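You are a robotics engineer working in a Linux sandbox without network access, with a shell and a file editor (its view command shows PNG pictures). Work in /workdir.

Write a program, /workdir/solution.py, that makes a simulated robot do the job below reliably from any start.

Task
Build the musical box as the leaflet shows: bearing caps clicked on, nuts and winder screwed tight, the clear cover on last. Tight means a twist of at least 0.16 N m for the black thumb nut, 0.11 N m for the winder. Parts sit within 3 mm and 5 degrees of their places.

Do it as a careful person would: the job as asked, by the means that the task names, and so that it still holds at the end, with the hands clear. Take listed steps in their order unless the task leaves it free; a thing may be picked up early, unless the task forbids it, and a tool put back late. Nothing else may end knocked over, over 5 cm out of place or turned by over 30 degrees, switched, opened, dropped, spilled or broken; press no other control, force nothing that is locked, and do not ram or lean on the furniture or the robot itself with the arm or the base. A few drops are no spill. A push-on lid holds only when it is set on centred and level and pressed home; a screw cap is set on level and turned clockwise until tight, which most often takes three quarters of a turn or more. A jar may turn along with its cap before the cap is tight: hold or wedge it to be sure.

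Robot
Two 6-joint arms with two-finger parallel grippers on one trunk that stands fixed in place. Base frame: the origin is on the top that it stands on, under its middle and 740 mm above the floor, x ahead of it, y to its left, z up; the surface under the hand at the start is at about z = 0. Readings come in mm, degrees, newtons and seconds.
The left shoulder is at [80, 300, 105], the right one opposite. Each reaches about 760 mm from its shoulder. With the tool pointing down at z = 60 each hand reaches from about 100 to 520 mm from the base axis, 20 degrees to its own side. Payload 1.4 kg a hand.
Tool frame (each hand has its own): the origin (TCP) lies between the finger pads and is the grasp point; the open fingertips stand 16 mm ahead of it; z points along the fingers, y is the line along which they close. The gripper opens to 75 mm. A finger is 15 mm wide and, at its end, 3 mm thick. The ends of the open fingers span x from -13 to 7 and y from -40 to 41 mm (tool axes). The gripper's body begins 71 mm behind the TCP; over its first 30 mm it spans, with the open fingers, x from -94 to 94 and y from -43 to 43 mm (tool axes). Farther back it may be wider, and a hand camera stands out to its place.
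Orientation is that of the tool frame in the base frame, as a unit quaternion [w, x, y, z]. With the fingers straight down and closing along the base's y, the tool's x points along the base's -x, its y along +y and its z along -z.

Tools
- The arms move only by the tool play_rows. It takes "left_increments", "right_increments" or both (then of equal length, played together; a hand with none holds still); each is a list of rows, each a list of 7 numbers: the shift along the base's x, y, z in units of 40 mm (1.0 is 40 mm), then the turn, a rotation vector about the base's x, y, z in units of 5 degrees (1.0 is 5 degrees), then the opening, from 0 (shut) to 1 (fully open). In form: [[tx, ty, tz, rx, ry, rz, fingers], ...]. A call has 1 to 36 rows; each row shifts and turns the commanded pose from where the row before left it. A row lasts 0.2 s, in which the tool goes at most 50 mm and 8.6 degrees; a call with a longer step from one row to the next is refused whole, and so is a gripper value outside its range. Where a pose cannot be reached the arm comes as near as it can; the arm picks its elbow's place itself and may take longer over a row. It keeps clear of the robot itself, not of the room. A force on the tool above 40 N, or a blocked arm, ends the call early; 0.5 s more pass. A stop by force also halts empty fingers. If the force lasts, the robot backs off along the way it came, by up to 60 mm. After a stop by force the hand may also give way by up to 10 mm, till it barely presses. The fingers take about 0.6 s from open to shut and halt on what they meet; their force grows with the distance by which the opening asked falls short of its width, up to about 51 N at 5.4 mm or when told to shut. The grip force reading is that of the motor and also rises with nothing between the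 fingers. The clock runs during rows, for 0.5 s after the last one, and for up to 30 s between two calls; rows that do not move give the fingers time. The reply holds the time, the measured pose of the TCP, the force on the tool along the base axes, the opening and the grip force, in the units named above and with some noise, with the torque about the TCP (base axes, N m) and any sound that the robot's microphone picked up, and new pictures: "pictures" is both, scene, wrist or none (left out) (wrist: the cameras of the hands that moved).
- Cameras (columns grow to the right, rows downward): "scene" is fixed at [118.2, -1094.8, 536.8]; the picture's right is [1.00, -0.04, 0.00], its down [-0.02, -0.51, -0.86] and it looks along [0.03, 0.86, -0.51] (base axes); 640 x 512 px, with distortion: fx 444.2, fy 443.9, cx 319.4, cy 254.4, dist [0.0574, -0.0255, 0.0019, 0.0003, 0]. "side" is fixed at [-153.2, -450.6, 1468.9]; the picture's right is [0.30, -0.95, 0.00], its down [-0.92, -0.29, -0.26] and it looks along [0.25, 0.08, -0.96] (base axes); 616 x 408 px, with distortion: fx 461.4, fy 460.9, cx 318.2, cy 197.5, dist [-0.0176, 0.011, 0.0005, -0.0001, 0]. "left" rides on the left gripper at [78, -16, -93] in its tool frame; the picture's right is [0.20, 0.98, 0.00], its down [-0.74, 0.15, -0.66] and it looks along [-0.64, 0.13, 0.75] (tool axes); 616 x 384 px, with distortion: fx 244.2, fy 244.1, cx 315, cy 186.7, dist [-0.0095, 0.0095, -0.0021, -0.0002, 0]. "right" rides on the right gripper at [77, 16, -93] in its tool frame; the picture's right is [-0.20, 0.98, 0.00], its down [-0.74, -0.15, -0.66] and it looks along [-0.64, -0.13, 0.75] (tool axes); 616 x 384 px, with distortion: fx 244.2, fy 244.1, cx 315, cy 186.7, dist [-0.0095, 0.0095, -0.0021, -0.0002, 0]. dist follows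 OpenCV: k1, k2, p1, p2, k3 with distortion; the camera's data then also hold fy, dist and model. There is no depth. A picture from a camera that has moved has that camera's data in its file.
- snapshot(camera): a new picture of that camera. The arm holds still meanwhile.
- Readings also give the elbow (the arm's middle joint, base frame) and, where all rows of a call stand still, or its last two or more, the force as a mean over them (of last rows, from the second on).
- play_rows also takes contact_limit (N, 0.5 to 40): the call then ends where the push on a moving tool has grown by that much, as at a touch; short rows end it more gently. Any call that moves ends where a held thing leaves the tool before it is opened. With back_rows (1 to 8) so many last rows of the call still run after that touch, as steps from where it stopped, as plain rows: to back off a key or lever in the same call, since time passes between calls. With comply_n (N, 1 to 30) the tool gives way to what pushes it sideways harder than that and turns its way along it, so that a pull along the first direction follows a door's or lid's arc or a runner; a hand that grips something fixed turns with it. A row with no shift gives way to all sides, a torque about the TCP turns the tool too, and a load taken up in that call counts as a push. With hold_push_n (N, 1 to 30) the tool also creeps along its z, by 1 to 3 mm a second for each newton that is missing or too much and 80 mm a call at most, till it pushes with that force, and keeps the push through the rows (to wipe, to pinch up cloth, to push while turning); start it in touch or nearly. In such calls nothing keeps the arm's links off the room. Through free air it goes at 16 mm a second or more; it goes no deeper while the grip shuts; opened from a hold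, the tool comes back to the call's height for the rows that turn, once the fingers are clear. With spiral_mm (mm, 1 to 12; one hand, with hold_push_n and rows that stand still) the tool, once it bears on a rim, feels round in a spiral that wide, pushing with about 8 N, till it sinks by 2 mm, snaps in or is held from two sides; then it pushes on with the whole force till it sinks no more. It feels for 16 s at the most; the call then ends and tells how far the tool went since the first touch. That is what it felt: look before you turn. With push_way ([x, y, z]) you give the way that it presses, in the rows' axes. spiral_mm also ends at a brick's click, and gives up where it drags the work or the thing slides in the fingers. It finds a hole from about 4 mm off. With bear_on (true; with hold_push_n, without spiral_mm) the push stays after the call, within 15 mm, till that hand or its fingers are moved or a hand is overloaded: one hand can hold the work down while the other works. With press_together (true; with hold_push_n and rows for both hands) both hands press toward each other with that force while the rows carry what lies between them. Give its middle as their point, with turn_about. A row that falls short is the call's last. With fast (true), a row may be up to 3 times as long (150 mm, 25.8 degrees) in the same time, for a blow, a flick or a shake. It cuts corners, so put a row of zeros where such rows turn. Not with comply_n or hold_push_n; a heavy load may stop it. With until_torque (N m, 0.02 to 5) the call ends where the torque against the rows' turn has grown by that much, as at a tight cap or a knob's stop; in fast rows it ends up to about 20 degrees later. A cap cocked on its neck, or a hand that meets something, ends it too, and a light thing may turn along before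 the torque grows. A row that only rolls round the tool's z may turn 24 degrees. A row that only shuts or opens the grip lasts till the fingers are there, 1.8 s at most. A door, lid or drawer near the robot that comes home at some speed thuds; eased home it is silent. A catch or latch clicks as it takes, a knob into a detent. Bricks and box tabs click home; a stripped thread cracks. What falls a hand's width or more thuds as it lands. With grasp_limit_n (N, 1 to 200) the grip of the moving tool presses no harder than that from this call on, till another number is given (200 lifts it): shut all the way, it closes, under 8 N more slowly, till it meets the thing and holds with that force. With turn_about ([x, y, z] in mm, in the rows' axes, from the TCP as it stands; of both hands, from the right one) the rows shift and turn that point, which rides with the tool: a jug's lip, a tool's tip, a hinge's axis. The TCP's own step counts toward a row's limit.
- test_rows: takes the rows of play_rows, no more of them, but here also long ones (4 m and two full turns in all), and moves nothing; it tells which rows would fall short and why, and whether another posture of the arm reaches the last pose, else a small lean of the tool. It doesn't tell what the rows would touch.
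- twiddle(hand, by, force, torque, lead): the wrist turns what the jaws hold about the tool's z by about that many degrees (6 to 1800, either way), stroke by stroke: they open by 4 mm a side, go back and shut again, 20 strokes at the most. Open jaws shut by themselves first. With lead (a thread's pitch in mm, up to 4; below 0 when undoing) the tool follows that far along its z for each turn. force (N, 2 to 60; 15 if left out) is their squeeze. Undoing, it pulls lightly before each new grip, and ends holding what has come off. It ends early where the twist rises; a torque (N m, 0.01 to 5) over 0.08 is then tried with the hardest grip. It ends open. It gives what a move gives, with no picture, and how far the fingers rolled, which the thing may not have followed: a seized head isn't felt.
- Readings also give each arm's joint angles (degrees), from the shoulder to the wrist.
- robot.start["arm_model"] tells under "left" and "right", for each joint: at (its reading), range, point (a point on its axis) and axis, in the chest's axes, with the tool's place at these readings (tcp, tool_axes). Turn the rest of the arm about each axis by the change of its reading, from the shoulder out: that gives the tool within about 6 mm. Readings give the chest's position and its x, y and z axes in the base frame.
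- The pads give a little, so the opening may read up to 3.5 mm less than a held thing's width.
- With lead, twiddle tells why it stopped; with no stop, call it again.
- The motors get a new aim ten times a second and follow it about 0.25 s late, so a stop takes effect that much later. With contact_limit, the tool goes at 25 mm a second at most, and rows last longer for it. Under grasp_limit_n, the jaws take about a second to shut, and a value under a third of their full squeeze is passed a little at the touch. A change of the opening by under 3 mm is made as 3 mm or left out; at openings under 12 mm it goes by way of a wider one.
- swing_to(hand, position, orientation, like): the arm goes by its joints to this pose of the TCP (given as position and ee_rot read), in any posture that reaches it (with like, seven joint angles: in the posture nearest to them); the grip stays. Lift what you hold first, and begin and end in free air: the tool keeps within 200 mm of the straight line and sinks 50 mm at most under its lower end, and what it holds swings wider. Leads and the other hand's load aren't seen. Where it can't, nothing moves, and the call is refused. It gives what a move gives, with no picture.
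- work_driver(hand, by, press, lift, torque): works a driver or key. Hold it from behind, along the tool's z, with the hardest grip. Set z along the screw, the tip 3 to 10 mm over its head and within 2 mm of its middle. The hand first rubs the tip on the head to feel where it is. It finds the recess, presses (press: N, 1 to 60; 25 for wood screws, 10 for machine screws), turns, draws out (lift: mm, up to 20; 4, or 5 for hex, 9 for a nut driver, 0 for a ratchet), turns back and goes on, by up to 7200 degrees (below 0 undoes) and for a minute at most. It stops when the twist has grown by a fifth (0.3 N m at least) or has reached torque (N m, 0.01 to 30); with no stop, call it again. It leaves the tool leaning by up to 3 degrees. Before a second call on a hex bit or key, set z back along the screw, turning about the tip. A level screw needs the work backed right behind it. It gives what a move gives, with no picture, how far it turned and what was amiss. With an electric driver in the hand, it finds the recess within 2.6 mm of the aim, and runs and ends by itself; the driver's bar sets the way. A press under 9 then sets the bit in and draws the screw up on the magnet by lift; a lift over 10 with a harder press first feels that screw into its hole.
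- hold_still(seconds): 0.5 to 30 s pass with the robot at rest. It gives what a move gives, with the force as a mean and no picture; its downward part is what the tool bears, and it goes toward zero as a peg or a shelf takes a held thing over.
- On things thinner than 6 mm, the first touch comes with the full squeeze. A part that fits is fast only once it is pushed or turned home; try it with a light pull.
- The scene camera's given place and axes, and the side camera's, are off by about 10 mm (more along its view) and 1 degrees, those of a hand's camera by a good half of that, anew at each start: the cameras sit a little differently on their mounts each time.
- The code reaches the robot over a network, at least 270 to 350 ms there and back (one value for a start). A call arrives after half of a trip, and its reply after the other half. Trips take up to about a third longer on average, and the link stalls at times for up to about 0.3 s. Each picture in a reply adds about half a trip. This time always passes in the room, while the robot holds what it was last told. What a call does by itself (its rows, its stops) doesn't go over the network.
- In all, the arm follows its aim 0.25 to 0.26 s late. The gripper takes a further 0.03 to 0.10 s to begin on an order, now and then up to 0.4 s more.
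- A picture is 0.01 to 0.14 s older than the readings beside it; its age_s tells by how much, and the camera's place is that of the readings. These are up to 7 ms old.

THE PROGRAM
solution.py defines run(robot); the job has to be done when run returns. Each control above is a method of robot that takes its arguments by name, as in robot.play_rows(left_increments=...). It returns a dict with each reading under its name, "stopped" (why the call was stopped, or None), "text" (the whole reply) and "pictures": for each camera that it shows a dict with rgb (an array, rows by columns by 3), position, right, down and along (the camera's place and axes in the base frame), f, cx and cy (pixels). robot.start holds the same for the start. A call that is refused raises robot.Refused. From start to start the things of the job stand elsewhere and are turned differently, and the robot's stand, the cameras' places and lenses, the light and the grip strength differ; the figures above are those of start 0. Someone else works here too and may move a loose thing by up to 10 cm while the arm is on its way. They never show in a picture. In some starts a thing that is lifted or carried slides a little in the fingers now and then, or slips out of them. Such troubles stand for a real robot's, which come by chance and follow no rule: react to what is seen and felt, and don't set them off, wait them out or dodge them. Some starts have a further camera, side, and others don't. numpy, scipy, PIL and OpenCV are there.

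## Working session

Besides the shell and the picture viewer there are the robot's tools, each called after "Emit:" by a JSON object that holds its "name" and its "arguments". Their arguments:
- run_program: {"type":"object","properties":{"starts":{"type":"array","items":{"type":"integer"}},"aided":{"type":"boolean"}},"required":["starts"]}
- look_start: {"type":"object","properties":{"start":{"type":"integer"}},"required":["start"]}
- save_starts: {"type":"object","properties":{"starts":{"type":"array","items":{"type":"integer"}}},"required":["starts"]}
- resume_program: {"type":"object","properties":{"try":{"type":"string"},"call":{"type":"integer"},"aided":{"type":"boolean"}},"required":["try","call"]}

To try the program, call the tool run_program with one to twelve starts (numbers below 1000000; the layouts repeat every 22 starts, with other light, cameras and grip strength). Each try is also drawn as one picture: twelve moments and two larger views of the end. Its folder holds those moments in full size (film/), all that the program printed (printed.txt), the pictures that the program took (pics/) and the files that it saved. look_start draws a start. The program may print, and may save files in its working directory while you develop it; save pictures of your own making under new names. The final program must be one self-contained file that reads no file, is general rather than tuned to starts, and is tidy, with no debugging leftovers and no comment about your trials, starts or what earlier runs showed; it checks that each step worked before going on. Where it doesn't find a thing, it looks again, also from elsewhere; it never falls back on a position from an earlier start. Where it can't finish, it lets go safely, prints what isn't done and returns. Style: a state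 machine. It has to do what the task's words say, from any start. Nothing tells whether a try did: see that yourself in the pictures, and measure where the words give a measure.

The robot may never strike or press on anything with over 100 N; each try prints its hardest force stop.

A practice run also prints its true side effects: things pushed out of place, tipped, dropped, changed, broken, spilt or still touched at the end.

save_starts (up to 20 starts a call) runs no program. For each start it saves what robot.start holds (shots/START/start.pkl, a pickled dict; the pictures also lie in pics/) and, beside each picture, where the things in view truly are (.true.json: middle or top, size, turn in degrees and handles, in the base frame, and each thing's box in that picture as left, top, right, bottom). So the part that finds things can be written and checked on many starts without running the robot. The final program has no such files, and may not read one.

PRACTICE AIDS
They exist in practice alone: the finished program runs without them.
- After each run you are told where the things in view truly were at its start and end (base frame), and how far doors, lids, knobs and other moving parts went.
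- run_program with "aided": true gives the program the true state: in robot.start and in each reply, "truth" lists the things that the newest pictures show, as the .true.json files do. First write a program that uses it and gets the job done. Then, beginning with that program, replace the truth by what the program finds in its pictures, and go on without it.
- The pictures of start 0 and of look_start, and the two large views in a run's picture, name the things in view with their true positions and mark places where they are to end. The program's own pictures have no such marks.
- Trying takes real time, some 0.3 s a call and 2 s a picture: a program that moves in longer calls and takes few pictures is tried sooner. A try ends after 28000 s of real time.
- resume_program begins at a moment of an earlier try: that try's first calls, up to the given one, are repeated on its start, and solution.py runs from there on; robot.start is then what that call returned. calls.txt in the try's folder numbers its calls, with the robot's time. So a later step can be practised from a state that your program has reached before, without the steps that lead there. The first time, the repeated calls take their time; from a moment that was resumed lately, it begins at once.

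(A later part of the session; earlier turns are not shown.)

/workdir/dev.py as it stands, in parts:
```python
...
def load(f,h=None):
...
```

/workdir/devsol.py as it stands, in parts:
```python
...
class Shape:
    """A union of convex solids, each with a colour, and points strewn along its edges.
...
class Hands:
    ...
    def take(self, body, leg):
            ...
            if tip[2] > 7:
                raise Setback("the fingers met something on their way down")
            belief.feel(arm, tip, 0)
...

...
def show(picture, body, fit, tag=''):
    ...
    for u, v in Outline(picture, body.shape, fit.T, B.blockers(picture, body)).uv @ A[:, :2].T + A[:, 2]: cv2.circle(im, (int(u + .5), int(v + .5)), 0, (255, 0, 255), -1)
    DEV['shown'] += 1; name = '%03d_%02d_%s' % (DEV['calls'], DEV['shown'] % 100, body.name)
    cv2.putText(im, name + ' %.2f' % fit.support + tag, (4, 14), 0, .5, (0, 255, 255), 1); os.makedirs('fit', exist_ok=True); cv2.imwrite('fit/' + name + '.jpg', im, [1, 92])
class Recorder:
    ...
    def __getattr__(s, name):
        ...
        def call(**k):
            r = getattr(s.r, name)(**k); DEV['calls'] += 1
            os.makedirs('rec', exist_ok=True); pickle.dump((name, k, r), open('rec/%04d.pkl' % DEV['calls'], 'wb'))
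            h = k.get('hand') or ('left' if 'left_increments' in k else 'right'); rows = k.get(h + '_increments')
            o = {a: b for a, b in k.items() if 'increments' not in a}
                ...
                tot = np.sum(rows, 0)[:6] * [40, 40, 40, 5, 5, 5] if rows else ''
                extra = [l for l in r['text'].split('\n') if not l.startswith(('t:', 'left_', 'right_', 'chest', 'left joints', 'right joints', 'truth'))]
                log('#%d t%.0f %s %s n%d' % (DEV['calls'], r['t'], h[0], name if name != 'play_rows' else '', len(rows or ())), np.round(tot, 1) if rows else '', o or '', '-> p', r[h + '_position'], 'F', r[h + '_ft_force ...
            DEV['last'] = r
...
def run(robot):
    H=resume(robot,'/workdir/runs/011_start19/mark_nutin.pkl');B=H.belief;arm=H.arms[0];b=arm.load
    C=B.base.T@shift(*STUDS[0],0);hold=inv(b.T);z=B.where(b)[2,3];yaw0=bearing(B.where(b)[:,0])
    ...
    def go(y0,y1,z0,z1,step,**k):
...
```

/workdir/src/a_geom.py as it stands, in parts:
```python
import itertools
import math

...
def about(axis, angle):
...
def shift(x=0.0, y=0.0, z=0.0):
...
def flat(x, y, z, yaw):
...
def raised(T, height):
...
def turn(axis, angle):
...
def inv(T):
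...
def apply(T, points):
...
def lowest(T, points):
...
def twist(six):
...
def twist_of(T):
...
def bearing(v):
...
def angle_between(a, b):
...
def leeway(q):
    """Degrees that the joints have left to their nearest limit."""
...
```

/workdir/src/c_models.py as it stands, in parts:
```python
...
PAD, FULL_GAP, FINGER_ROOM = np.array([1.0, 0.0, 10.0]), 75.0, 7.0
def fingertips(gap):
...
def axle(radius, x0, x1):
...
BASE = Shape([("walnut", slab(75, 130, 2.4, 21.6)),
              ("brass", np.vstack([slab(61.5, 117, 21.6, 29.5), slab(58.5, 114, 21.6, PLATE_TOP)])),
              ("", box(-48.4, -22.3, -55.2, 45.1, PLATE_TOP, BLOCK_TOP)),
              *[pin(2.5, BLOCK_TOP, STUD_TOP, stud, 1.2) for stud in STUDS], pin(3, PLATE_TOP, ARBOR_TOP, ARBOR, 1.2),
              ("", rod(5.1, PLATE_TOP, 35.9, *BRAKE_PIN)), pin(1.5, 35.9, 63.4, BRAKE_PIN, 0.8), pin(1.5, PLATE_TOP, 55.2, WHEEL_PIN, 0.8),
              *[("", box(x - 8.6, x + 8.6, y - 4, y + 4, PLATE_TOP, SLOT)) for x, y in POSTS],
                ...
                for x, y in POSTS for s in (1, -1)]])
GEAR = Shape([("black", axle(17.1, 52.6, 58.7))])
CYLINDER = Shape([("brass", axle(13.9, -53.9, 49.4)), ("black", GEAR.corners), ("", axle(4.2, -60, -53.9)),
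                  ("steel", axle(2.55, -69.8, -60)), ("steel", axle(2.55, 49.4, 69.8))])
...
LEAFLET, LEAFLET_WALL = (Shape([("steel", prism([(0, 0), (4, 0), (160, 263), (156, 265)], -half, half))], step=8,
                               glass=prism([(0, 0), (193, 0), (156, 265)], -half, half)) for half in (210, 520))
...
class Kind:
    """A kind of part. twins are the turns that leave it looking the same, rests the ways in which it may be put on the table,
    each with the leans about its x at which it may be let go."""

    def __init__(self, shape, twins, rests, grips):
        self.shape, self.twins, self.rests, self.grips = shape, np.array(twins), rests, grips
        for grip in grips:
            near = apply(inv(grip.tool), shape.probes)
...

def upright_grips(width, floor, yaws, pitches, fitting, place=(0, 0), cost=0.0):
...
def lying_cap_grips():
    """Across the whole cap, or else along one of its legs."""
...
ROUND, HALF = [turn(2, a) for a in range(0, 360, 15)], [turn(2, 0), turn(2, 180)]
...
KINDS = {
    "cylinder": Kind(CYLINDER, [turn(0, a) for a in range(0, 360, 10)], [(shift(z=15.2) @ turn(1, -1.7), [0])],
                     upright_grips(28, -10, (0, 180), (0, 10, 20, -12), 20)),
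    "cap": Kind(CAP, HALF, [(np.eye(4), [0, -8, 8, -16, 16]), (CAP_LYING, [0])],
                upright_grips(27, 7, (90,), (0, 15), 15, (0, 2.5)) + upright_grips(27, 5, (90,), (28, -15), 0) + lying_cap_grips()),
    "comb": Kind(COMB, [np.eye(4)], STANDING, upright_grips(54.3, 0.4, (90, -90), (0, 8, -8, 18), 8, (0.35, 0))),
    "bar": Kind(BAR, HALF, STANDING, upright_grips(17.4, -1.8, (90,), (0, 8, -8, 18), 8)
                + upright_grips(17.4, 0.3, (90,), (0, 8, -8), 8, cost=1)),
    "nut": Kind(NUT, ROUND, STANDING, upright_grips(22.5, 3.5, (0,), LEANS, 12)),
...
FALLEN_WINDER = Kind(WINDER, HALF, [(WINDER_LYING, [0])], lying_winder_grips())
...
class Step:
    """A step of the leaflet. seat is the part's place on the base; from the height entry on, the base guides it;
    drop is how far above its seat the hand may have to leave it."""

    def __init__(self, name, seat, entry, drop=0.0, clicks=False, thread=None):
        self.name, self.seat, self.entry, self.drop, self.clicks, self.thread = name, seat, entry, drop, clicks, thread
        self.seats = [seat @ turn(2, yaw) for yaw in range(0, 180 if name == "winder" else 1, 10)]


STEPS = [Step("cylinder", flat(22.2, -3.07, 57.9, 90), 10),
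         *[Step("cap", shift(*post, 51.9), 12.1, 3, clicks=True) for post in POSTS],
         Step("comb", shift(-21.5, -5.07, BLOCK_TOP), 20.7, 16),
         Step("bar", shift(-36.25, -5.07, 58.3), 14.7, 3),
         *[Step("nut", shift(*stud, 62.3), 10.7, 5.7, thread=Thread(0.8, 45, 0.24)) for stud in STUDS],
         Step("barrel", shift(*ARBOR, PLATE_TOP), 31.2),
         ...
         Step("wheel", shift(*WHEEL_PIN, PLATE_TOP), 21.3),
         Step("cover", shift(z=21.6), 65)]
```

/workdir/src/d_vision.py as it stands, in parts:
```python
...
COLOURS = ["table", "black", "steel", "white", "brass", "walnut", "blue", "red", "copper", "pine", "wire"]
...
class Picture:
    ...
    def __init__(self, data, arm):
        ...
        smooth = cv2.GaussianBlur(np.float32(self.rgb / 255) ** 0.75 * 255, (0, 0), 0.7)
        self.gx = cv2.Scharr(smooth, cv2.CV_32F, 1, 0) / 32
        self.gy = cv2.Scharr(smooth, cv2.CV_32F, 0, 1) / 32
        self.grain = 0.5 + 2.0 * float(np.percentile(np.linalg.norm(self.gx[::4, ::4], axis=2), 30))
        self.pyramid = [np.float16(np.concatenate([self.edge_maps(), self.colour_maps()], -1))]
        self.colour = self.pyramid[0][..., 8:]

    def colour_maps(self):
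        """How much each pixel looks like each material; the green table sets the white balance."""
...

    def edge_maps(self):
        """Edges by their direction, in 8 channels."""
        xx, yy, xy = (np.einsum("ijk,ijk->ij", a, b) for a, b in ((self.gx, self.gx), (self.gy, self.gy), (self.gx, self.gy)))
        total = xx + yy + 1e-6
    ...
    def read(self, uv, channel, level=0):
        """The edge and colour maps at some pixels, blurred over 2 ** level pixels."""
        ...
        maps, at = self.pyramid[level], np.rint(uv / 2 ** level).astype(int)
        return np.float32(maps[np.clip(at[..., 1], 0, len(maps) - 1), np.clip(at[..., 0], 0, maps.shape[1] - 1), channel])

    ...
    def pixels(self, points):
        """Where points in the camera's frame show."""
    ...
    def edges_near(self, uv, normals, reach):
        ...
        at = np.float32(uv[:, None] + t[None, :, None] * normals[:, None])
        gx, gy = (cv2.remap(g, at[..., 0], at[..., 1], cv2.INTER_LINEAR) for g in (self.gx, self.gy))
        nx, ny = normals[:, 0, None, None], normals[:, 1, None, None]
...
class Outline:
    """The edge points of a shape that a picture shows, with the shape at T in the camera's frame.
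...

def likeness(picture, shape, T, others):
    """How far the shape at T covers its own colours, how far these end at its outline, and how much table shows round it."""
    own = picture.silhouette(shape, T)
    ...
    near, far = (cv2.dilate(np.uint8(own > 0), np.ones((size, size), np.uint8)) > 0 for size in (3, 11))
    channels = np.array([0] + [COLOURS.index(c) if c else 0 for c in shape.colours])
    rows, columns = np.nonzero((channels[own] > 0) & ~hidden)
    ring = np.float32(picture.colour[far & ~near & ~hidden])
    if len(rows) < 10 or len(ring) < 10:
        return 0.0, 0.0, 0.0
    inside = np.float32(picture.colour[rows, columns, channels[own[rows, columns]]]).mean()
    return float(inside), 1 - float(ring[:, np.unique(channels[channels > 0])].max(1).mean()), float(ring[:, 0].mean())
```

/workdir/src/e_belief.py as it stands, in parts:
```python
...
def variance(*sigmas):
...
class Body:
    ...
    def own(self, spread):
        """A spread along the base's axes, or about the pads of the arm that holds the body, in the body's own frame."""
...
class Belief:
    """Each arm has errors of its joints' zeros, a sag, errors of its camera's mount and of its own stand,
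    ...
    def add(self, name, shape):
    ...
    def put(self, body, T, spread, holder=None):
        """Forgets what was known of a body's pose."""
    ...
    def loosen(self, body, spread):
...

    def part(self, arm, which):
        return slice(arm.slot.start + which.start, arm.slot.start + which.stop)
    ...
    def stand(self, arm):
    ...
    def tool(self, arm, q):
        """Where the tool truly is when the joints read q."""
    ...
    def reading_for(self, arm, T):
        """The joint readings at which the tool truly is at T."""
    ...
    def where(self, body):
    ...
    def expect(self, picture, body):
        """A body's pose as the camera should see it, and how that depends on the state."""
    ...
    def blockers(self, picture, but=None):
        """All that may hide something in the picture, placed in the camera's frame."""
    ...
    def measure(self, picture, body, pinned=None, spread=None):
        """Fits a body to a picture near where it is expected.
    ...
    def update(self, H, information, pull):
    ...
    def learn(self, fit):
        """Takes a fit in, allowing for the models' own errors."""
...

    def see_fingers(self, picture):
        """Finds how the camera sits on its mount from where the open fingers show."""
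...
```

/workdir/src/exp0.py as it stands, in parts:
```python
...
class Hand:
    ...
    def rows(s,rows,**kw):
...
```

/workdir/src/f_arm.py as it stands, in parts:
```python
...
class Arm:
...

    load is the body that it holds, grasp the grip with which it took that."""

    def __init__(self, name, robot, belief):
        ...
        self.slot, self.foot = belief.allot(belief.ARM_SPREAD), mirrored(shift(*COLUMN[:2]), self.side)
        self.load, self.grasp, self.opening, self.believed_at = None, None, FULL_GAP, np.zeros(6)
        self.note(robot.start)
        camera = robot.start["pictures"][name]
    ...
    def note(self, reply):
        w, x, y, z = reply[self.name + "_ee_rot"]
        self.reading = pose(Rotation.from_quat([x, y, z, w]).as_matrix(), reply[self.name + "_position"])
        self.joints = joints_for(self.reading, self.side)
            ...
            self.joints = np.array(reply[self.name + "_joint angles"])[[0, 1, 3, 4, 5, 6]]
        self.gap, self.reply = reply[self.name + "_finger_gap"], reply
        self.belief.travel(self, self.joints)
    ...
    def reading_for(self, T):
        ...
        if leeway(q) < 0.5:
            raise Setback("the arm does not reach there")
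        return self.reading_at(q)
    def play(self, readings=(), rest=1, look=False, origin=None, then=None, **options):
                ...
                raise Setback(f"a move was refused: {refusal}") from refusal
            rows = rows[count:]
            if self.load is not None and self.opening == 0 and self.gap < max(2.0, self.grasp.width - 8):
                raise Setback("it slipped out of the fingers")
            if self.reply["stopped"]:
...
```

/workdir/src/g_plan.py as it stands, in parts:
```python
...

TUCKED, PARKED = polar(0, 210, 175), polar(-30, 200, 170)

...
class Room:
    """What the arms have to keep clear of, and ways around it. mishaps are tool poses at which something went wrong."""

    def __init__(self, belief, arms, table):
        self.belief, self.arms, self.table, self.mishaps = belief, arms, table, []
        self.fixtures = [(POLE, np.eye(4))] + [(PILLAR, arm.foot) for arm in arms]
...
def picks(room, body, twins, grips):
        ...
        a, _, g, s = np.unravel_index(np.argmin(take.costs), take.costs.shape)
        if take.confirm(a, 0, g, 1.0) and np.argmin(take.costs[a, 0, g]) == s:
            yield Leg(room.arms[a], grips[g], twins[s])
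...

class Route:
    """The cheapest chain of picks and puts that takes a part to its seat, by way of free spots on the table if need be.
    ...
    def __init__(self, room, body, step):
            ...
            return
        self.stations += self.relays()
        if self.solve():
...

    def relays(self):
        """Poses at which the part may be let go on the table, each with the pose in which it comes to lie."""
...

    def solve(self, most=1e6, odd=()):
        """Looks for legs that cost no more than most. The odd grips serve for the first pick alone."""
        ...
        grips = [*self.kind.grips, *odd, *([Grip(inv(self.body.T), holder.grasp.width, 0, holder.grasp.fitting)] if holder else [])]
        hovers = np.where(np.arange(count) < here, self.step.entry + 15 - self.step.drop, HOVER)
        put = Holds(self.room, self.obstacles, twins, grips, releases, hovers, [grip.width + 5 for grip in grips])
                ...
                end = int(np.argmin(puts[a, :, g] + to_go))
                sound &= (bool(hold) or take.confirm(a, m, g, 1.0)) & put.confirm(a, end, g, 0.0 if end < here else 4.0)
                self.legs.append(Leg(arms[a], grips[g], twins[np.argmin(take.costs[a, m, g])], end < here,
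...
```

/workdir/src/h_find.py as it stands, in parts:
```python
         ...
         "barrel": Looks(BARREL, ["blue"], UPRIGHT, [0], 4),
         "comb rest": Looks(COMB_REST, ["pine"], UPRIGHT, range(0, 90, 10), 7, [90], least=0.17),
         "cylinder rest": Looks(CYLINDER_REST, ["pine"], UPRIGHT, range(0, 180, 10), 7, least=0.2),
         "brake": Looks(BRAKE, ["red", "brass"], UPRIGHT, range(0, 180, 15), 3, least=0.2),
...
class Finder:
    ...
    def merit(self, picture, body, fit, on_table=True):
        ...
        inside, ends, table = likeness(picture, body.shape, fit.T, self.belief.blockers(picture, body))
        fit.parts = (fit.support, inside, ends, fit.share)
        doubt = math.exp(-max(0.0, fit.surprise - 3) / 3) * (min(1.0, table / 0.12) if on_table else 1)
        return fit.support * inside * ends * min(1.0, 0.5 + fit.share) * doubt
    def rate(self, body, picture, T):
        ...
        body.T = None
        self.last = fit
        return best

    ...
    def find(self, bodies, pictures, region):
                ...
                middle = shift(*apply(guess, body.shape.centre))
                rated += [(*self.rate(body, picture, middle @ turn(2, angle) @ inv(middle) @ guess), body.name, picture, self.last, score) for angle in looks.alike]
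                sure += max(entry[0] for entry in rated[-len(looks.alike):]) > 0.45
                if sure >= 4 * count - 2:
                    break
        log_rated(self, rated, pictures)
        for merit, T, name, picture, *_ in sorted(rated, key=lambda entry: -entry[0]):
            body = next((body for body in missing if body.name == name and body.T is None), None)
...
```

```bash
cd /workdir && sed -n 10,60p exp1.py; grep -v "^sight" runs/009_start0/log.txt | cut -c1-200 | head -50
```

```text
        n=max(1,math.ceil(c[-1]));Ts=[links(s.q+(q-s.q)*t,s.side)[-1] for t in np.interp(np.linspace(0,c[-1],n+1),c,np.linspace(0,1,41))]
        rows=[[*map(float,(b[:3,3]-a[:3,3])/40),*map(float,spin_of(b[:3,:3]@a[:3,:3].T)/5),s.grip] for a,b in zip(Ts,Ts[1:])]+[[0]*6+[s.grip]]*rest
        q0=s.q
        while rows:
            r=s.robot.play_rows(**{s.name+'_increments':rows[:36]},**({'pictures':'wrist'} if tag and len(rows)<=36 else {}));rows=rows[36:]
        s.update(r);LOG.append((s.name,q0,q,s.q,r['stopped'],r[s.name+'_ft_force']))
        if r['stopped']: print(s.name,r['stopped'],q.round())
        if tag: s.n+=1;pickle.dump(r,open(f'{s.name}_{tag}{s.n:02d}.pkl','wb'))
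    def polar(s,az,r,z,pitch=4):
        return joints_for(pose(facing(az,pitch),[60+r*math.cos(math.radians(az)),-300+r*math.sin(math.radians(az)),z]),1)
LOG=[]
def run(robot):
    n=int(os.getcwd().split('start')[-1]);rng=np.random.default_rng(n)
    R,L=H(robot,'right'),H(robot,'left')
    full=n in(0,1,2,10,14,21)
    if full:
        for h in(R,L):
            for g in(.6,.35,.15,0):
                h.grip=g;h.go(h.q.copy(),'gap',3)
    R.grip=L.grip=0
    L.go(L.polar(-30,200,170))
    for az,r,z in[(-100,140,170),(-50,140,170),(0,140,170),(50,140,170),(100,140,170),(70,330,135),(40,330,135),(5,330,135),(-35,330,135)]:
        R.go(R.polar(az,r,z),'survey')
    if full:
        B={0:(275,-160),1:(275,140),2:(275,40),10:(275,90),14:(275,-60),21:(225,90)}[n]
        for h,o in((R,L),(L,R)):
            o.go(o.polar(-30,200,170));k=0
            for _ in range(4000):
                yaw=rng.uniform(-180,180);F=facing(yaw,rng.uniform(-15,35))@about(0,rng.uniform(-15,15))
                p=np.array([B[0]+rng.uniform(-30,30),B[1]+rng.uniform(-70,70),rng.uniform(115,150)])
                T=pose(F,p);c=apply(T,[77,0,-93]);d=np.array([*B,35])-c
                q=joints_for(T,h.side)
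                if leeway(q)<6 or angle_between(d,F@[-.45,0,.9])>25: continue
                if k==0: h.go(np.r_[q[0],h.q[1:]])
                h.go(q,'base');k+=1
                if k==5:
                    for sg in(1,-1):
                        h.go(q+sg*np.array([4,-3,3,4,5,5]),rest=0);h.go(q,'base')
                if k==9: break
            h.go(np.r_[h.q[0],h.polar(0,200,170)[1:]])
    pickle.dump(LOG,open('log.pkl','wb'))
fingers True
fingers True
#1 t3 l  n5 [-165.9  102.    45.2    1.1   -3.6   29.8]  -> p [233.8, 400.3, 170.2] F [0.1, 0.1, -0.8] M [-0.04, -0.02, 0.0] gap 74.9 0.0  
#2 t5 r  n5 [-144.2   68.     4.     1.9   -7.5   30.4] {'pictures': 'wrist'} -> p [254.4, -231.2, 134.5] F [0.4, 0.7, 1.0] M [-0.02, -0.01, 0.0] gap 74.9 0.0  
#3 t8 r  n6 [-10.8  77.7   2.9   3.9  -3.9 -33.9] {'pictures': 'wrist'} -> p [244.0, -151.9, 137.0] F [-1.0, -1.6, 0.0] M [0.01, 0.03, -0.02] gap 74.9 0.0  
#4 t11 r  n11 [ 4.2 47.6  0.9  4.2 -5.1 74.3] {'pictures': 'wrist'} -> p [248.7, -105.8, 138.4] F [-0.9, -0.4, -0.4] M [0.03, 0.0, -0.02] gap 74.9 0.0  
#5 t16 r  n15 [   8.   -88.8   -1.8   -6.9   14.5 -103.5] {'pictures': 'wrist'} -> p [255.8, -193.3, 137.2] F [-0.9, 1.0, -0.7] M [0.05, 0.0, 0.06] gap 74.9 0.0  
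MARK cylinder0 5
```

```bash
cd /workdir && mv src/cam.py src/edge.py src/exp0.py src/kin.py src/shape.py old/ && python3 - <<'E'
import re
def sub(f,a,b,n=1):
    s=open('src/'+f).read();assert s.count(a)>=1,(f,a);open('src/'+f,'w').write(s.replace(a,b) if n==0 else s.replace(a,b,n))
sub('a_geom.py','import itertools\n','import enum\nimport itertools\n')
# vision: lighter pictures
sub('d_vision.py','''        self.gx = cv2.Scharr(smooth, cv2.CV_32F, 1, 0) / 32
        self.gy = cv2.Scharr(smooth, cv2.CV_32F, 0, 1) / 32
        self.grain = 0.5 + 2.0 * float(np.percentile(np.linalg.norm(self.gx[::4, ::4], axis=2), 30))
        self.pyramid = [np.float16(np.concatenate([self.edge_maps(), self.colour_maps()], -1))]
        self.colour = self.pyramid[0][..., 8:]
''','''        gx, gy = cv2.Scharr(smooth, cv2.CV_32F, 1, 0), cv2.Scharr(smooth, cv2.CV_32F, 0, 1)
        self.slopes = [np.int16(np.rint(g)) for g in (gx, gy)]
        self.grain = 0.5 + 2.0 * float(np.percentile(np.linalg.norm(gx[::4, ::4] / 32, axis=2), 30))
        self.pyramid = [np.dstack([np.int8(np.rint(127 * maps)) for maps in (self.edge_maps(gx / 32, gy / 32), self.colour_maps())])]
        self.colour = self.pyramid[0][..., 8:]
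''')
sub('d_vision.py','def edge_maps(self):','def edge_maps(self, gx, gy):')
sub('d_vision.py','((self.gx, self.gx), (self.gy, self.gy), (self.gx, self.gy))','((gx, gx), (gy, gy), (gx, gy))')
sub('d_vision.py','maps.shape[1] - 1), channel])','maps.shape[1] - 1), channel]) / 127')
sub('d_vision.py','cv2.INTER_LINEAR) for g in (self.gx, self.gy))','cv2.INTER_LINEAR) / 32 for g in self.slopes)')
sub('d_vision.py','''def likeness(picture, shape, T, others):
    """How far the shape at T covers its own colours, how far these end at its outline, and how much table shows round it."""''','''def likeness(picture, shape, T, others, only=COLOURS):
    """How far the shape at T covers its own colours (or only some), how far these end at its outline,
    and how much table shows round it."""''')
sub('d_vision.py','COLOURS.index(c) if c else 0 for c in shape.colours','COLOURS.index(c) if c in only else 0 for c in shape.colours')
sub('d_vision.py','ring = np.float32(picture.colour[far & ~near & ~hidden])','ring = picture.colour[far & ~near & ~hidden] / 127')
sub('d_vision.py','inside = np.float32(picture.colour[rows, columns, channels[own[rows, columns]]]).mean()','inside = picture.colour[rows, columns, channels[own[rows, columns]]].mean() / 127')
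# models
sub('c_models.py','''GEAR = Shape([("black", axle(17.1, 52.6, 58.7))])\n''','')
sub('c_models.py','("black", GEAR.corners)','("black", axle(17.1, 52.6, 58.7))')
sub('c_models.py','''    each with the leans about its x at which it may be let go."""

    def __init__(self, shape, twins, rests, grips):
        self.shape, self.twins, self.rests, self.grips = shape, np.array(twins), rests, grips
''','''    each with the leans about its x at which it may be let go; presses are poses in which the fingertips bear on it."""

    def __init__(self, shape, twins, rests, grips, presses=()):
        self.shape, self.twins, self.rests, self.grips, self.presses = shape, np.array(twins), rests, grips, presses
''')
sub('c_models.py','''upright_grips(27, 5, (90,), (28, -15), 0) + lying_cap_grips()),''','''upright_grips(27, 5, (90,), (28, -15), 0) + lying_cap_grips(),
                upright_grips(0, 17.7, (90,), (0, 10, 20), 0)),''')
sub('c_models.py','''(0, 8, -8, 18), 8, (0.35, 0))),''','''(0, 8, -8, 18), 8, (0.35, 0)),
                 upright_grips(0, 6, (0, 20, -20, 180), (0, 10, 20), 0, (-17, 0))),''')
sub('c_models.py','''(0, 8, -8), 8, cost=1)),''','''(0, 8, -8), 8, cost=1), upright_grips(0, 4, (0, 20, -20), (0, 10, 20), 0)),''')
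sub('c_models.py','''    drop is how far above its seat the hand may have to leave it."""

    def __init__(self, name, seat, entry, drop=0.0, clicks=False, thread=None):
        self.name, self.seat, self.entry, self.drop, self.clicks, self.thread = name, seat, entry, drop, clicks, thread
''','''    drop is how far above its seat the hand may have to leave it, over the height at which it is brought there."""

    def __init__(self, name, seat, entry, drop=0.0, over=None, clicks=False, thread=None):
        self.name, self.seat, self.entry, self.drop, self.clicks, self.thread = name, seat, entry, drop, clicks, thread
        self.over = over or entry + 15
''')
sub('c_models.py','Step("cover", shift(z=21.6), 65)','Step("cover", shift(z=21.6), 12.3, over=80)')
sub('c_models.py','Step("cylinder", flat(22.2, -3.07, 57.9, 90), 10)','Step("cylinder", flat(22.2, -2.7, 57.9, 90), 10, over=28)')
# belief
sub('e_belief.py','''    def part(self, arm, which):''','''    def seat(self, body, seat):
        """The body now sits on the base, at this pose in the base's frame."""
        self.put(body, self.base.T @ seat, np.zeros((6, 6)))
        body.seat = seat

    def doubt(self, arm):
        """Allows that an arm is farther off in its posture than is usual."""
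        local = self.part(arm, self.LOCAL)
        self.P[local, local] += variance(3, 3, 3, 1, 1, 1)

    def part(self, arm, which):''')
# arm
sub('f_arm.py','''    load is the body that it holds, grasp the grip with which it took that."""''','''    load is the body that it holds, grasp the grip with which it took that; clicks counts those heard during its moves."""''')
sub('f_arm.py','''        self.load, self.grasp, self.opening, self.believed_at = None, None, FULL_GAP, np.zeros(6)
''','''        self.load, self.grasp, self.opening, self.clicks, self.believed_at = None, None, FULL_GAP, 0, np.zeros(6)
''')
sub('f_arm.py','''            rows = rows[count:]
''','''            rows = rows[count:]
            self.clicks += "click" in self.reply["text"].lower()
''')
# plan
sub('g_plan.py','polar(-30, 200, 170)','polar(-55, 200, 170)')
sub('g_plan.py','self.step.entry + 15 - self.step.drop','self.step.over - self.step.drop')
s=open('src/g_plan.py').read()
a=s.index('    def relays(self):');b=s.index('    def solve(self')
s=s[:a]+s[b:]
s=s.replace('self.stations += self.relays()','self.stations += relays(room, body, self.kind.rests)')
s=s.replace('class Route:','''def relays(room, body, rests):
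    """Poses at which a body may be let go on free table, each with the pose in which it comes to lie."""
    table, found = room.table, []
    free = table.room(room.obstacles(body))
    spots = table.points[free.flat > 16]
    yaws = [0] if len(KINDS[body.name].twins) == len(ROUND) else range(0, 360, 20)
    corners = apply(rests[0][0], body.shape.corners)
    footprint = np.linspace(corners.min(0), corners.max(0), 6)
    footprint = np.array([(x, y, 0) for x in footprint[:, 0] for y in footprint[:, 1]])
    margins = np.array([table.at(free, spots[:, None] + footprint @ about(2, yaw).T).min(1) for yaw in yaws]).T
    costs = np.linalg.norm(spots[:, :2] - MIDDLE, axis=1) - 4 * np.minimum(margins.max(1), 40)
    costs[margins.max(1) < 10] = np.inf
    for _ in range(16):
        if costs.min(initial=np.inf) < np.inf:
            i = np.argmin(costs)
            costs[np.linalg.norm(spots - spots[i], axis=1) < 50] = np.inf
            found += [(flat(*spots[i, :2], 2.5, yaw) @ leaning(body.shape, rest, lean), flat(*spots[i], yaw) @ rest)
                      for rest, leans in rests for lean in leans for yaw, margin in zip(yaws, margins[i]) if margin > 10]
    return found


def way_back(room, body, origin):
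    """The leg that puts a held body back where it lay, or else anywhere on the table."""
    arm = body.holder
    if room.freedom(arm, origin @ inv(body.T)) > 2 and abs(Bulk(arm, origin @ inv(body.T), arm.gap, body).height()) < 20:
        return Leg(arm, arm.grasp, np.eye(4), False, origin, origin)
    stations = relays(room, body, KINDS[body.name].rests)
    for release, rest in stations:
        T = release @ inv(body.T)
        if room.freedom(arm, T) > 4 and Bulk(arm, T, arm.gap).height() > 0 and Bulk(arm, T, arm.gap + 10).clearance(room.obstacles()) > 3:
            return Leg(arm, arm.grasp, np.eye(4), False, release, rest)
    raise Setback("there is no place to put it down")


class Route:''')
s=s.replace('''    """What the arms have to keep clear of, and ways around it. mishaps are tool poses at which something went wrong."""''','''    """What the arms have to keep clear of, and ways around it.

    mishaps are tool poses at which something went wrong; margin is the room that open fingers must have."""''')
s=s.replace('self.belief, self.arms, self.table, self.mishaps = belief, arms, table, []','self.belief, self.arms, self.table, self.mishaps, self.margin = belief, arms, table, [], 1.0')
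s=s.replace('take.confirm(a, 0, g, 1.0)','take.confirm(a, 0, g, room.margin)').replace('take.confirm(a, m, g, 1.0)','take.confirm(a, m, g, self.room.margin)')
s=s.replace('put.confirm(a, end, g, 0.0 if end < here else 4.0)','put.confirm(a, end, g, self.room.margin + (-1 if end < here else 3))')
open('src/g_plan.py','w').write(s)
# finder
sub('h_find.py','        fit.parts = (fit.support, inside, ends, fit.share)\n','')
sub('h_find.py','        self.last = fit\n','')
sub('h_find.py','''                rated += [(*self.rate(body, picture, middle @ turn(2, angle) @ inv(middle) @ guess), body.name, picture, self.last, score) for angle in looks.alike]
''','''                rated += [(*self.rate(body, picture, middle @ turn(2, angle) @ inv(middle) @ guess), body.name, picture) for angle in looks.alike]
''')
sub('h_find.py','        log_rated(self, rated, pictures)\n','')
sub('h_find.py','for merit, T, name, picture, *_ in','for merit, T, name, picture in')
E
cat > src/i_eyes.py <<'E'


# ---------------------------------------------------------------- keeping track of things

ON_TABLE = variance(4, 4, 0.2, 0.3, 0.3, 5)
IN_HAND = variance(1.0, 0.3, 0.5, 1.0, 1.5, 1.0)
SLIDING = variance(0.6, 0.05, 0.6, 0.2, 1.5, 0.2)
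SLID = variance(4, 0.3, 4, 2, 12, 8)
ON_BASE = variance(0.7, 0.7, 5, 2.5, 2.5, 2)


class Eyes(Finder):
    """Keeps the belief in step with what the hands' cameras show."""

    def __init__(self, belief):
        super().__init__(belief)
        self.table = Table(belief)

    def look(self, arm):
        picture = arm.picture()
        self.table.note(picture)
        return picture

    def see_base(self, picture):
        belief = self.belief
        fit = belief.measure(picture, belief.base)
        if fit.share > 0.1 and (fit.support < 0.45 or fit.surprise > 4):
            belief.doubt(picture.arm)
            fit = belief.measure(picture, belief.base)
        seen = fit.share > 0.1 and fit.support > 0.42
        if seen:
            belief.learn(fit)
        return seen

    def see_load(self, picture, body):
        """Measures how a body sits in the fingers, where it may have slid."""
        belief = self.belief
        belief.loosen(body, SLIDING)
        fit, wide = belief.measure(picture, body), belief.measure(picture, body, spread=SLID)
        if wide.support > fit.support + 0.08:
            belief.loosen(body, SLID)
            fit = wide
        seen = fit.share > 0.15 and fit.support > 0.38
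        if seen:
            belief.learn(fit)
            self.check_ends(picture, body)
        return seen

    def see_lying(self, picture, body, least=0.6):
        """Measures a body where it is believed to lie. Tells if it is there."""
        fit = self.belief.measure(picture, body)
        seen = self.merit(picture, body, fit, on_table=False) > least * LOOKS[body.name].least
        if seen:
            self.belief.learn(fit)
        return seen

    def see_around(self, picture, body):
        """Measures the loose things next to a body."""
        for other in self.belief.bodies:
            if (other.name != "leaflet" and other not in (body, self.belief.base) and other.T is not None
                    and other.holder is None and other.seat is None and separation(body.shape, body.T, other.shape, other.T, 60) < 60):
                self.belief.loosen(other, ON_TABLE / 4)
                self.see_lying(picture, other, 0.9)

    def watch(self, picture, body):
        """Measures the body that is about to be taken, and looks for it if it isn't there."""
        if not self.see_lying(picture, body):
            was, body.T = body.T[:3, 3], None
            self.find([body], [picture], lambda places: np.linalg.norm(places - was, axis=1) < 150)
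            raise Setback("it is not where it was")
        self.check_ends(picture, body)

    def check_ends(self, picture, body):
        """Makes sure that the cylinder's gear is at the end where it is believed to be."""
        if body.name == "cylinder":
            T, others = self.belief.expect(picture, body)[0], self.belief.blockers(picture, body)
            here, there = (likeness(picture, CYLINDER, T @ shift(x) @ twin, others, ["black"])[0] for x, twin in zip((0, -4), HALF))
            if there > here + 0.25:
                self.belief.put(body, body.T @ HALF[1], IN_HAND * 9 if body.holder else ON_TABLE, body.holder)
                raise Setback("its gear is at the other end")

    def inspect(self, picture, body):
        """Where a body that was set on the base is seen to be, in the base's frame; None if it doesn't show there."""
        self.see_base(picture)
        fit = self.belief.measure(picture, body, spread=ON_BASE)
        colour = likeness(picture, body.shape, fit.T, self.belief.blockers(picture, body))[0]
        return body.seat @ twist(fit.move) if fit.share > 0.15 and fit.support > 0.4 and colour > 0.25 else None
E
cat > src/j_hands.py <<'E'


# ---------------------------------------------------------------- handling

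TOUCH, CLICK_FORCES, SNUG = 5.0, (14, 25, 37), 0.08


class Hands:
    """What the two arms can do with the parts. aim is the arm and the tool's pose of the latest attempt."""

    def __init__(self, belief, eyes, room):
        self.belief, self.eyes, self.room, self.aim = belief, eyes, room, None

    def move(self, arm, posture, **options):
        arm.follow(self.room.way(arm, posture), **options)

    def park(self, arm):
        if np.abs(arm.joints - PARKED).max() > 5:
            self.move(arm, PARKED, rest=0)

    def travel(self, arm, T, alone=True):
        """Takes the tool to T through free air. Returns the picture from there."""
        if alone:
            self.park(self.room.other(arm))
        posture = self.belief.reading_for(arm, T)
        if leeway(posture) < 1:
            raise Setback("the arm does not reach there")
        self.move(arm, posture, look=True)
        return self.eyes.look(arm)

    def creep(self, arm, T):
        """Takes the tool straight on to T, where nothing should be in the way. Returns the picture from there."""
        arm.glide(T, 5, contact_limit=TOUCH + 3, look=True)
        return self.eyes.look(arm)

    def lift(self, arm, height=HOVER):
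        arm.glide(raised(arm.tool, height), look=True)
        return self.eyes.look(arm)

    @staticmethod
    def align(arm, T, tolerance):
        """Works the joints' friction off, till the pads are in line with T."""
        for _ in range(3):
            if np.linalg.norm(apply(inv(T) @ arm.tool, PAD)[:2] - PAD[:2]) < tolerance:
                return
            arm.glide(T)

    def close_on(self, arm, body, leg):
        """Shuts the fingers; they draw the body into their middle, and leave it its other offsets."""
        off = twist_of(inv(arm.tool) @ self.belief.where(body) @ leg.twin @ leg.grip.tool)
        arm.grip(0)
        if not arm.holds(leg.grip.width):
            raise Setback("the fingers did not close on it")
        self.belief.put(body, twist(off * (1, 0, 1, 0, 1, 0)) @ inv(leg.grip.tool), IN_HAND, arm)
        arm.load, arm.grasp = body, leg.grip

    @staticmethod
    def let_go(arm, by=7.0):
        arm.load = None
        arm.grip(arm.gap + by, rest=2)

    def take(self, body, leg):
        arm, eyes = leg.arm, self.eyes

        def at(height):
            return raised(body.T @ leg.twin @ leg.grip.tool, height)

        self.aim, arm.opening = (arm, at(0)), leg.grip.opening
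        picture = self.travel(arm, at(HOVER))
        self.belief.loosen(body, ON_TABLE)
        eyes.watch(picture, body)
        eyes.see_around(picture, body)
        if Bulk(arm, at(0), arm.opening).clearance(self.room.obstacles(body)) < self.room.margin - 1.5:
            raise Setback("there is no room for the fingers")
        floor = lowest(at(0), fingertips(arm.opening))[2]
        above = min(HOVER - 8, apply(body.T, body.shape.corners)[:, 2].max() + 5 - floor)
        arm.glide(at(above), look=True)
        eyes.watch(eyes.look(arm), body)
        self.align(arm, at(above - 1), 1.2)
        if floor < 4.5:
            self.feel_table(arm, at(-floor - 7))
            eyes.watch(eyes.look(arm), body)
        if arm.probe(at(0), 5, contact_limit=TOUCH) and arm.tool[2, 3] > at(2.5)[2, 3]:
            raise Setback("the fingers met something on their way down")
        self.close_on(arm, body, leg)
        eyes.see_load(self.lift(arm, HOVER + max(0.0, body.shape.radius / 30)), body)

    def feel_table(self, arm, T):
        touched = arm.probe(T, 4, contact_limit=TOUCH, look=True)
        tip = lowest(arm.tool, fingertips(arm.gap))
        if touched and tip[2] > 5:
            raise Setback("the fingers met something on their way down")
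        if touched:
            self.belief.feel(arm, tip, 0)

    def set_down(self, body, leg):
        arm, belief = body.holder, self.belief

        def at(height):
            return raised(leg.release @ inv(body.T), height)

        self.aim = (arm, at(0))
        self.eyes.see_load(self.travel(arm, at(20)), body)
        arm.glide(at(4), 10)
        arm.probe(at(-8), 2, contact_limit=TOUCH - 1)
        off = belief.where(body)[:3, 3] - leg.release[:3, 3]
        if off[2] > 3:
            raise Setback("something is in the way of putting it down")
        belief.put(body, shift(*off[:2]) @ leg.rest, ON_TABLE)
        self.let_go(arm, 11)
        self.eyes.watch(self.lift(arm), body)

    def hand_over(self, body):
        giver, belief = body.holder, self.belief
        place, leg = meeting(self.room, giver, body, inv(body.T)) or (None, None)
        if leg is None:
            raise Setback("the hands can't meet")
        taker = leg.arm

        def at(back):
            return belief.where(body) @ leg.twin @ leg.grip.tool @ shift(z=-back)

        self.eyes.see_load(self.travel(giver, place @ inv(body.T)), body)
        taker.opening = leg.grip.opening
        picture = self.travel(taker, at(STAND_OFF), alone=False)
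        held = body.T
        try:
            belief.loosen(body, variance(4, 4, 4, 3, 3, 3))
            self.eyes.see_lying(picture, body)
            if not self.eyes.see_lying(self.creep(taker, at(18)), body):
                raise Setback("the other hand does not see it")
            self.align(taker, at(16), 0.8)
            taker.glide(at(0), 4, contact_limit=TOUCH)
            self.close_on(taker, body, leg)
        except Setback:
            taker.grip(leg.grip.opening)
            taker.glide(taker.tool @ shift(z=-STAND_OFF))
            belief.put(body, held, IN_HAND, giver)
            raise
        self.let_go(giver)
        giver.glide(giver.tool @ shift(z=-STAND_OFF))
        self.park(giver)
        self.eyes.see_load(self.eyes.look(taker), body)

    def insert(self, body, step, leg):
        """Brings the held body down into its place and lets it go there."""
        arm, belief, eyes = body.holder, self.belief, self.eyes
        seat = inv(belief.base.T) @ leg.rest

        def at(height):
            return raised(belief.base.T @ seat @ inv(body.T), height)

        def left():
            return (belief.where(body) - belief.base.T @ seat)[2, 3]

        def room_at(height):
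            return Bulk(arm, at(height), arm.gap + 5).clearance(self.room.obstacles(), least=2)

        def check(picture):
            eyes.see_load(picture, body)
            eyes.see_base(picture)

        self.aim = (arm, at(step.drop))
        check(self.travel(arm, at(step.over)))
        if room_at(step.drop) < self.room.margin - 2.5:
            raise Setback("the hand has no room there")
        check(self.creep(arm, at(step.entry + 5)))
        self.align(arm, at(step.entry + 3), 0.5)
        bottom = next((height for height in np.arange(step.drop) if room_at(height) > 0.5), step.drop)
        bottom = bottom if bottom > 6 else -3
        inside = max(bottom, step.entry - 5)
        if arm.probe(at(inside), 2, contact_limit=TOUCH + 1) and left() > inside + 2.2:
            arm.play(rest=2, hold_push_n=TOUCH + 1, spiral_mm=3, push_way=[0, 0, -1])
        if bottom + 1 < left() < step.entry - 2:
            arm.probe(raised(arm.tool, bottom - left()), 3, contact_limit=TOUCH + 1)
        if left() > max(step.drop, bottom) + 2.6:
            raise Setback("it does not go in")
        if step.clicks:
            self.push_home(arm, step)
        belief.seat(body, raised(seat, left()) if step.thread else seat)
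        self.let_go(arm)

    @staticmethod
    def push_home(arm, step):
        """Pushes down, and harder and harder on a part that has yet to click."""
        for force in CLICK_FORCES if step.clicks else (2 * TOUCH,):
            if not (step.clicks and arm.clicks):
                arm.probe(raised(arm.tool, -step.drop - 8 - force / 2), 2, contact_limit=force)

    def press(self, body, step):
        """Presses a part that stands proud down with the fingertips."""
        body.T = self.belief.where(body)
        leg = next(picks(self.room, body, KINDS[body.name].twins, KINDS[body.name].presses), None)
        if leg is None:
            raise Setback("no hand can press it down")
        arm = leg.arm

        def at(height):
            return raised(self.belief.where(body) @ leg.twin @ leg.grip.tool, height)

        self.aim, arm.opening = (arm, at(0)), leg.grip.opening
        self.eyes.see_base(self.travel(arm, at(HOVER)))
        arm.glide(at(step.drop + 5))
        self.align(arm, at(step.drop + 4), 0.8)
        self.push_home(arm, step)
        return arm

    def screw(self, body, step):
        """Turns a part down its thread, stroke by stroke, till two slow strokes in a row meet its full twist."""
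        belief, thread = self.belief, step.thread
        arm, grip, low, high = self.room.stroke(body, belief.base.T @ step.seat)
        height, yaw = body.seat[2, 3] - step.seat[2, 3], bearing(body.seat[:, 0])

        def at(turned, above):
            return raised(belief.base.T @ step.seat @ turn(2, turned) @ grip.tool, above)

        def swing(start, end, per_row, sinking):
            yaws = np.linspace(start, end, math.ceil(abs(end - start) / per_row) + 1)[1:]
            return [arm.reading_for(at(y, height - sinking * (0.5 + (start - y) / 360 * thread.pitch))) for y in yaws]

        yaw = high - (high - yaw) % thread.period
        self.aim, arm.opening = (arm, at(yaw, height)), grip.opening
        self.eyes.see_base(self.travel(arm, at(yaw, height + HOVER)))
        self.eyes.see_base(self.creep(arm, at(yaw, height + 13)))
        self.align(arm, at(yaw, height + 12), 0.8)
        arm.glide(at(yaw, height), 5, contact_limit=TOUCH)
        arm.grip(0)
        origin, stops = None, 0
        for _ in range(30):
            if not arm.holds(grip.width):
                raise Setback("the fingers did not close on it")
            stroke = swing(yaw, max(low, yaw - 80), 2.5, True) if stops else swing(yaw, low, 7.5, True)
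            stopped = arm.play(stroke, origin=origin, until_torque=thread.torque if stops else SNUG, then=grip.opening)
            reached = high + 20 - (high + 20 - bearing((inv(at(0, 0) @ inv(grip.tool)) @ arm.tool @ inv(grip.tool))[:, 0])) % 360
            height = max(-0.5, height - (yaw - reached) / 360 * thread.pitch)
            body.seat, stops = raised(step.seat @ turn(2, reached), height), stops + 1 if stopped else 0
            if stopped:
                arm.grip(grip.opening)
                if "torque" not in stopped:
                    raise Setback("the hand met something while turning it")
            if stops == 3:
                return arm
            yaw = high - (high - reached) % thread.period
            back = swing(reached, yaw, 22, False) if yaw > reached + 1 else [arm.reading_for(at(yaw, height))]
            if arm.play(back, 2, origin=None if stopped else stroke[-1], then=0, fast=True):
                raise Setback("the hand met something while turning back")
            origin = back[-1]
        raise Setback("it does not get tight")

    def back_off(self, arm):
        """Gets an arm clear after a setback; it keeps what it still holds."""
        if arm.load is not None and not arm.holds(arm.grasp.width):
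            arm.load.T, arm.load.holder, arm.load = None, None, None
        bulk = Bulk(arm, arm.tool, arm.gap, arm.load)
        if min(bulk.height(), bulk.clearance(self.room.obstacles())) < 15:
            if arm.load is None and arm.opening == 0:
                self.let_go(arm, 12)
            arm.probe(raised(arm.tool, HOVER), 8)
E
rm src/i_skills.py
cat > src/k_job.py <<'E'


# ---------------------------------------------------------------- the job

SWEEPS = {"right": [polar(azimuth, 140, 170) for azimuth in (-100, -50, 0, 50, 100)] + [polar(azimuth, 330, 135) for azimuth in (70, 40, 5, -35)],
          "left": [polar(azimuth, 190, 170) for azimuth in (45, 85)]}
LARGE, MOST_SETBACKS = ("cover", "comb", "bar", "cylinder", "barrel"), 10

State = enum.Enum("State", "SURVEY CALIBRATE NEXT_STEP LOCATE PLAN GRASP HAND_OVER SET_DOWN INSERT SCREW PRESS VERIFY RECOVER FINISH DONE")


class Job:
    """The state machine. Each state is a method that returns the next state; a setback leads to RECOVER."""

    def __init__(self, robot):
        self.belief = belief = Belief()
        self.arms = [Arm(name, robot, belief) for name in ("right", "left")]
        self.eyes = Eyes(belief)
        self.room = Room(belief, self.arms, self.eyes.table)
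        self.hands = Hands(belief, self.eyes, self.room)
        belief.base = belief.add("base", BASE)
        self.leaflet, self.comb_rest, self.cylinder_rest = (belief.add(name, LOOKS[name].shape) for name in ("leaflet", "comb rest", "cylinder rest"))
        self.parts = [belief.add(step.name, KINDS[step.name].shape) for step in STEPS]
        self.steps, self.calibrated, self.setbacks, self.trouble = list(STEPS), False, 0, None
        self.part = self.leg = self.arm = self.origin = None
        self.fastened = False

    def run(self, state=State.SURVEY):
        while state is not State.DONE:
            try:
                state = getattr(self, state.name.lower())()
            except Setback as setback:
                self.trouble, self.setbacks, state = setback, self.setbacks + 1, State.RECOVER

    @property
    def step(self):
        return self.steps[0]

    # ---- looking round

    def sweep(self, arm, shifted=0):
        """Pictures of the table from an arm's side; each further sweep takes them from other places."""
        self.hands.park(self.room.other(arm))
        pictures, arm.opening = [], 0.0
        for posture in SWEEPS[arm.name]:
            self.hands.move(arm, posture + np.array([9 * (shifted % 3), 0, 0, 0, 0, 20 * (-1) ** shifted]) * (shifted > 0), look=True)
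            pictures.append(self.eyes.look(arm))
        return pictures

    def among_parts(self, places):
        """Which of some places are those where the kit's parts may lie."""
        base = self.belief.base.T
        return self.eyes.table.holds(places) & (places[:, 1] < base[1, 3] + 190) & (places[:, 0] < base[0, 3] + 250)

    def find_parts(self, pictures):
        """Looks for the large things first, as they hide the small ones."""
        self.eyes.find([part for part in self.parts if part.name in LARGE], pictures, self.among_parts)
        comb, cylinder = (next(part.T for part in self.parts if part.name == name) for name in ("comb", "cylinder"))
        for rest, T, offset in ((self.comb_rest, comb, 20), (self.cylinder_rest, cylinder, 0)):
            if rest.T is None and T is not None:
                self.eyes.try_at(rest, flat(*apply(T, (offset, 0, 0))[:2], 0, bearing(T[:, 0])), pictures)
        self.eyes.find([self.comb_rest, self.cylinder_rest], pictures, self.among_parts)
        self.eyes.find(self.parts, pictures, self.among_parts)

    def survey(self):
        belief, eyes = self.belief, self.eyes
        for arm in self.arms:
            if arm.gap > FULL_GAP - 2:
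                belief.see_fingers(arm.picture())
        pictures = [picture for arm in self.arms[::-1] for picture in self.sweep(arm, self.setbacks)]
        eyes.find([belief.base], pictures, lambda places: places[:, 0] > -60)
        if belief.base.T is None:
            raise Setback("the base is not to be seen")
        for picture in pictures:
            eyes.table.note(picture)
        eyes.find([self.leaflet], pictures, lambda places: places[:, 0] > belief.base.T[0, 3] + 200)
        self.find_parts(pictures)
        if self.leaflet.T is None:
            edge = max(apply(body.T, body.shape.corners)[:, 0].max() for body in belief.bodies if body.T is not None)
            belief.put(self.leaflet, shift(edge + 15, belief.base.T[1, 3] - 200), ON_TABLE)
        self.leaflet.shape = LEAFLET_WALL
        self.room.fixtures.append((NEIGHBOURS, shift(*belief.base.T[:2, 3])))
        return State.CALIBRATE

    def calibrate(self):
        """Each arm looks at the base with its wrist turned in several ways, which tells how far off its readings are."""
        for arm in self.arms:
            seen = 0
            for y, roll in ((-45, -70), (45, -20), (-45, 30), (45, 75), (0, -45), (0, 50)):
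                T = self.room.viewpoint(arm, apply(self.belief.base.T, (-10, y * arm.side, 40)), 100, roll) if seen < 4 else None
                if T is not None:
                    picture = self.hands.travel(arm, T)
                    seen += self.eyes.see_base(picture)
                    self.eyes.find([part for part in self.parts if part.name == "cover"], [picture], self.among_parts)
        self.calibrated = True
        return State.NEXT_STEP

    # ---- one step of the leaflet

    def next_step(self):
        self.part, self.setbacks, self.room.margin = None, 0, 1.0
        self.room.mishaps.clear()
        return State.LOCATE if self.steps else State.FINISH

    def locate(self):
        """Chooses the part for the step, and looks for it if its place isn't known."""
        loose = [part for part in self.parts if part.name == self.step.name and part.seat is None]
        if self.part is not None and self.part.T is None:
            self.search(self.part)
        known = [part for part in loose if part.T is not None]
        if not known:
            for arm in self.arms:
                self.eyes.find(self.parts, self.sweep(arm, 1 + self.setbacks), self.among_parts)
                if any(part.T is not None for part in loose):
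                    return State.LOCATE
            raise Setback("it is not to be found")
        self.part = known[self.setbacks // 3 % len(known)]
        return State.PLAN

    def search(self, part):
        """Looks for a lost part round the place where the hand last was."""
        arm, T = self.hands.aim or (self.arms[0], self.arms[0].tool)
        for distance, roll in ((130, 0), (200, 50), (200, -50)):
            view = self.room.viewpoint(arm, T[:3, 3] * (1, 1, 0), distance, roll)
            if part.T is None and view is not None:
                self.eyes.find([part], [self.hands.travel(arm, view)], self.among_parts)

    def plan(self):
        part, holder = self.part, self.part.holder
        try:
            if part.name == "winder" and holder and not holder.grasp.fitting:
                return State.HAND_OVER
            if part.name == "winder" and not holder and part.T[2, 2] < 0.7:
                self.leg = pick_to_pass(self.room, part)
            else:
                self.leg = Route(self.room, part, self.step).legs[0]
        except Setback:
            self.room.margin -= 0.6
            if holder:
                self.hands.set_down(part, way_back(self.room, part, self.origin))
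            raise
        return State.GRASP if not holder else State.INSERT if self.leg.last else State.SET_DOWN

    def grasp(self):
        self.origin = self.part.T
        self.hands.take(self.part, self.leg)
        return State.PLAN

    def hand_over(self):
        self.hands.hand_over(self.part)
        return State.PLAN

    def set_down(self):
        self.hands.set_down(self.part, self.leg)
        return State.PLAN

    def insert(self):
        self.arm, self.fastened = self.part.holder, False
        self.arm.clicks = 0
        self.hands.insert(self.part, self.step, self.leg)
        self.hands.lift(self.arm)
        self.fastened = self.arm.clicks > 0
        return self.fastening() or State.VERIFY

    def fastening(self):
        """The state that a part in its place has yet to go through, if any."""
        return None if self.fastened else State.SCREW if self.step.thread else State.PRESS if self.step.clicks else None

    def screw(self):
        self.arm = self.hands.screw(self.part, self.step)
        self.fastened = True
        self.hands.lift(self.arm)
        return State.VERIFY

    def press(self):
        for arm in self.arms:
            arm.clicks = 0
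        self.arm = self.hands.press(self.part, self.step)
        self.fastened |= self.arm.clicks > 0
        self.hands.lift(self.arm)
        return State.VERIFY

    def verify(self):
        """Looks, if need be from several sides, whether the part sits as the leaflet shows it."""
        part, step, belief, found = self.part, self.step, self.belief, None
        for roll in (None, 0, 60, -60):
            view = self.arm.tool if roll is None else self.room.viewpoint(self.arm, belief.where(part)[:3, 3], 45 + step.over, roll)
            if view is not None:
                seen = self.eyes.inspect(self.eyes.look(self.arm) if roll is None else self.hands.travel(self.arm, view), part)
                if seen is not None and self.sits(seen):
                    if self.fastening():
                        raise Setback("it is not fast yet")
                    belief.seat(part, shift(*step.seat[:3, 3] - part.seat[:3, 3]) @ part.seat)
                    self.steps.pop(0)
                    return State.NEXT_STEP
                if seen is not None and found is not None:
                    break
                found = found if seen is None else seen
        self.trouble, self.setbacks = "it does not sit in its place", self.setbacks + 1
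        if found is not None and self.setbacks <= MOST_SETBACKS and (step.thread or KINDS[part.name].presses):
            return State.SCREW if step.thread else State.PRESS
        belief.put(part, belief.base.T @ (part.seat if found is None else found), ON_BASE)
        return State.RECOVER

    def sits(self, seen):
        off, axis = seen[:3, 3] - self.step.seat[:3, 3], X if self.step.name == "cylinder" else Z
        return np.linalg.norm(off[:2]) < 2.5 and abs(off[2]) < 2.2 and angle_between(seen[:3, :3] @ axis, self.step.seat[:3, :3] @ axis) < 4.5

    # ---- when something goes wrong, and at the end

    def recover(self):
        if self.hands.aim is not None:
            self.room.mishaps.append(self.hands.aim)
        if self.setbacks > MOST_SETBACKS:
            return State.FINISH
        for arm in self.arms:
            self.hands.back_off(arm)
        if not self.calibrated:
            return State.SURVEY if self.leaflet.shape is LEAFLET else State.CALIBRATE
        if self.part is not None and self.part.seat is not None:
            return self.fastening() or State.VERIFY
        return State.PLAN if self.part is not None and self.part.holder else State.LOCATE

    def finish(self):
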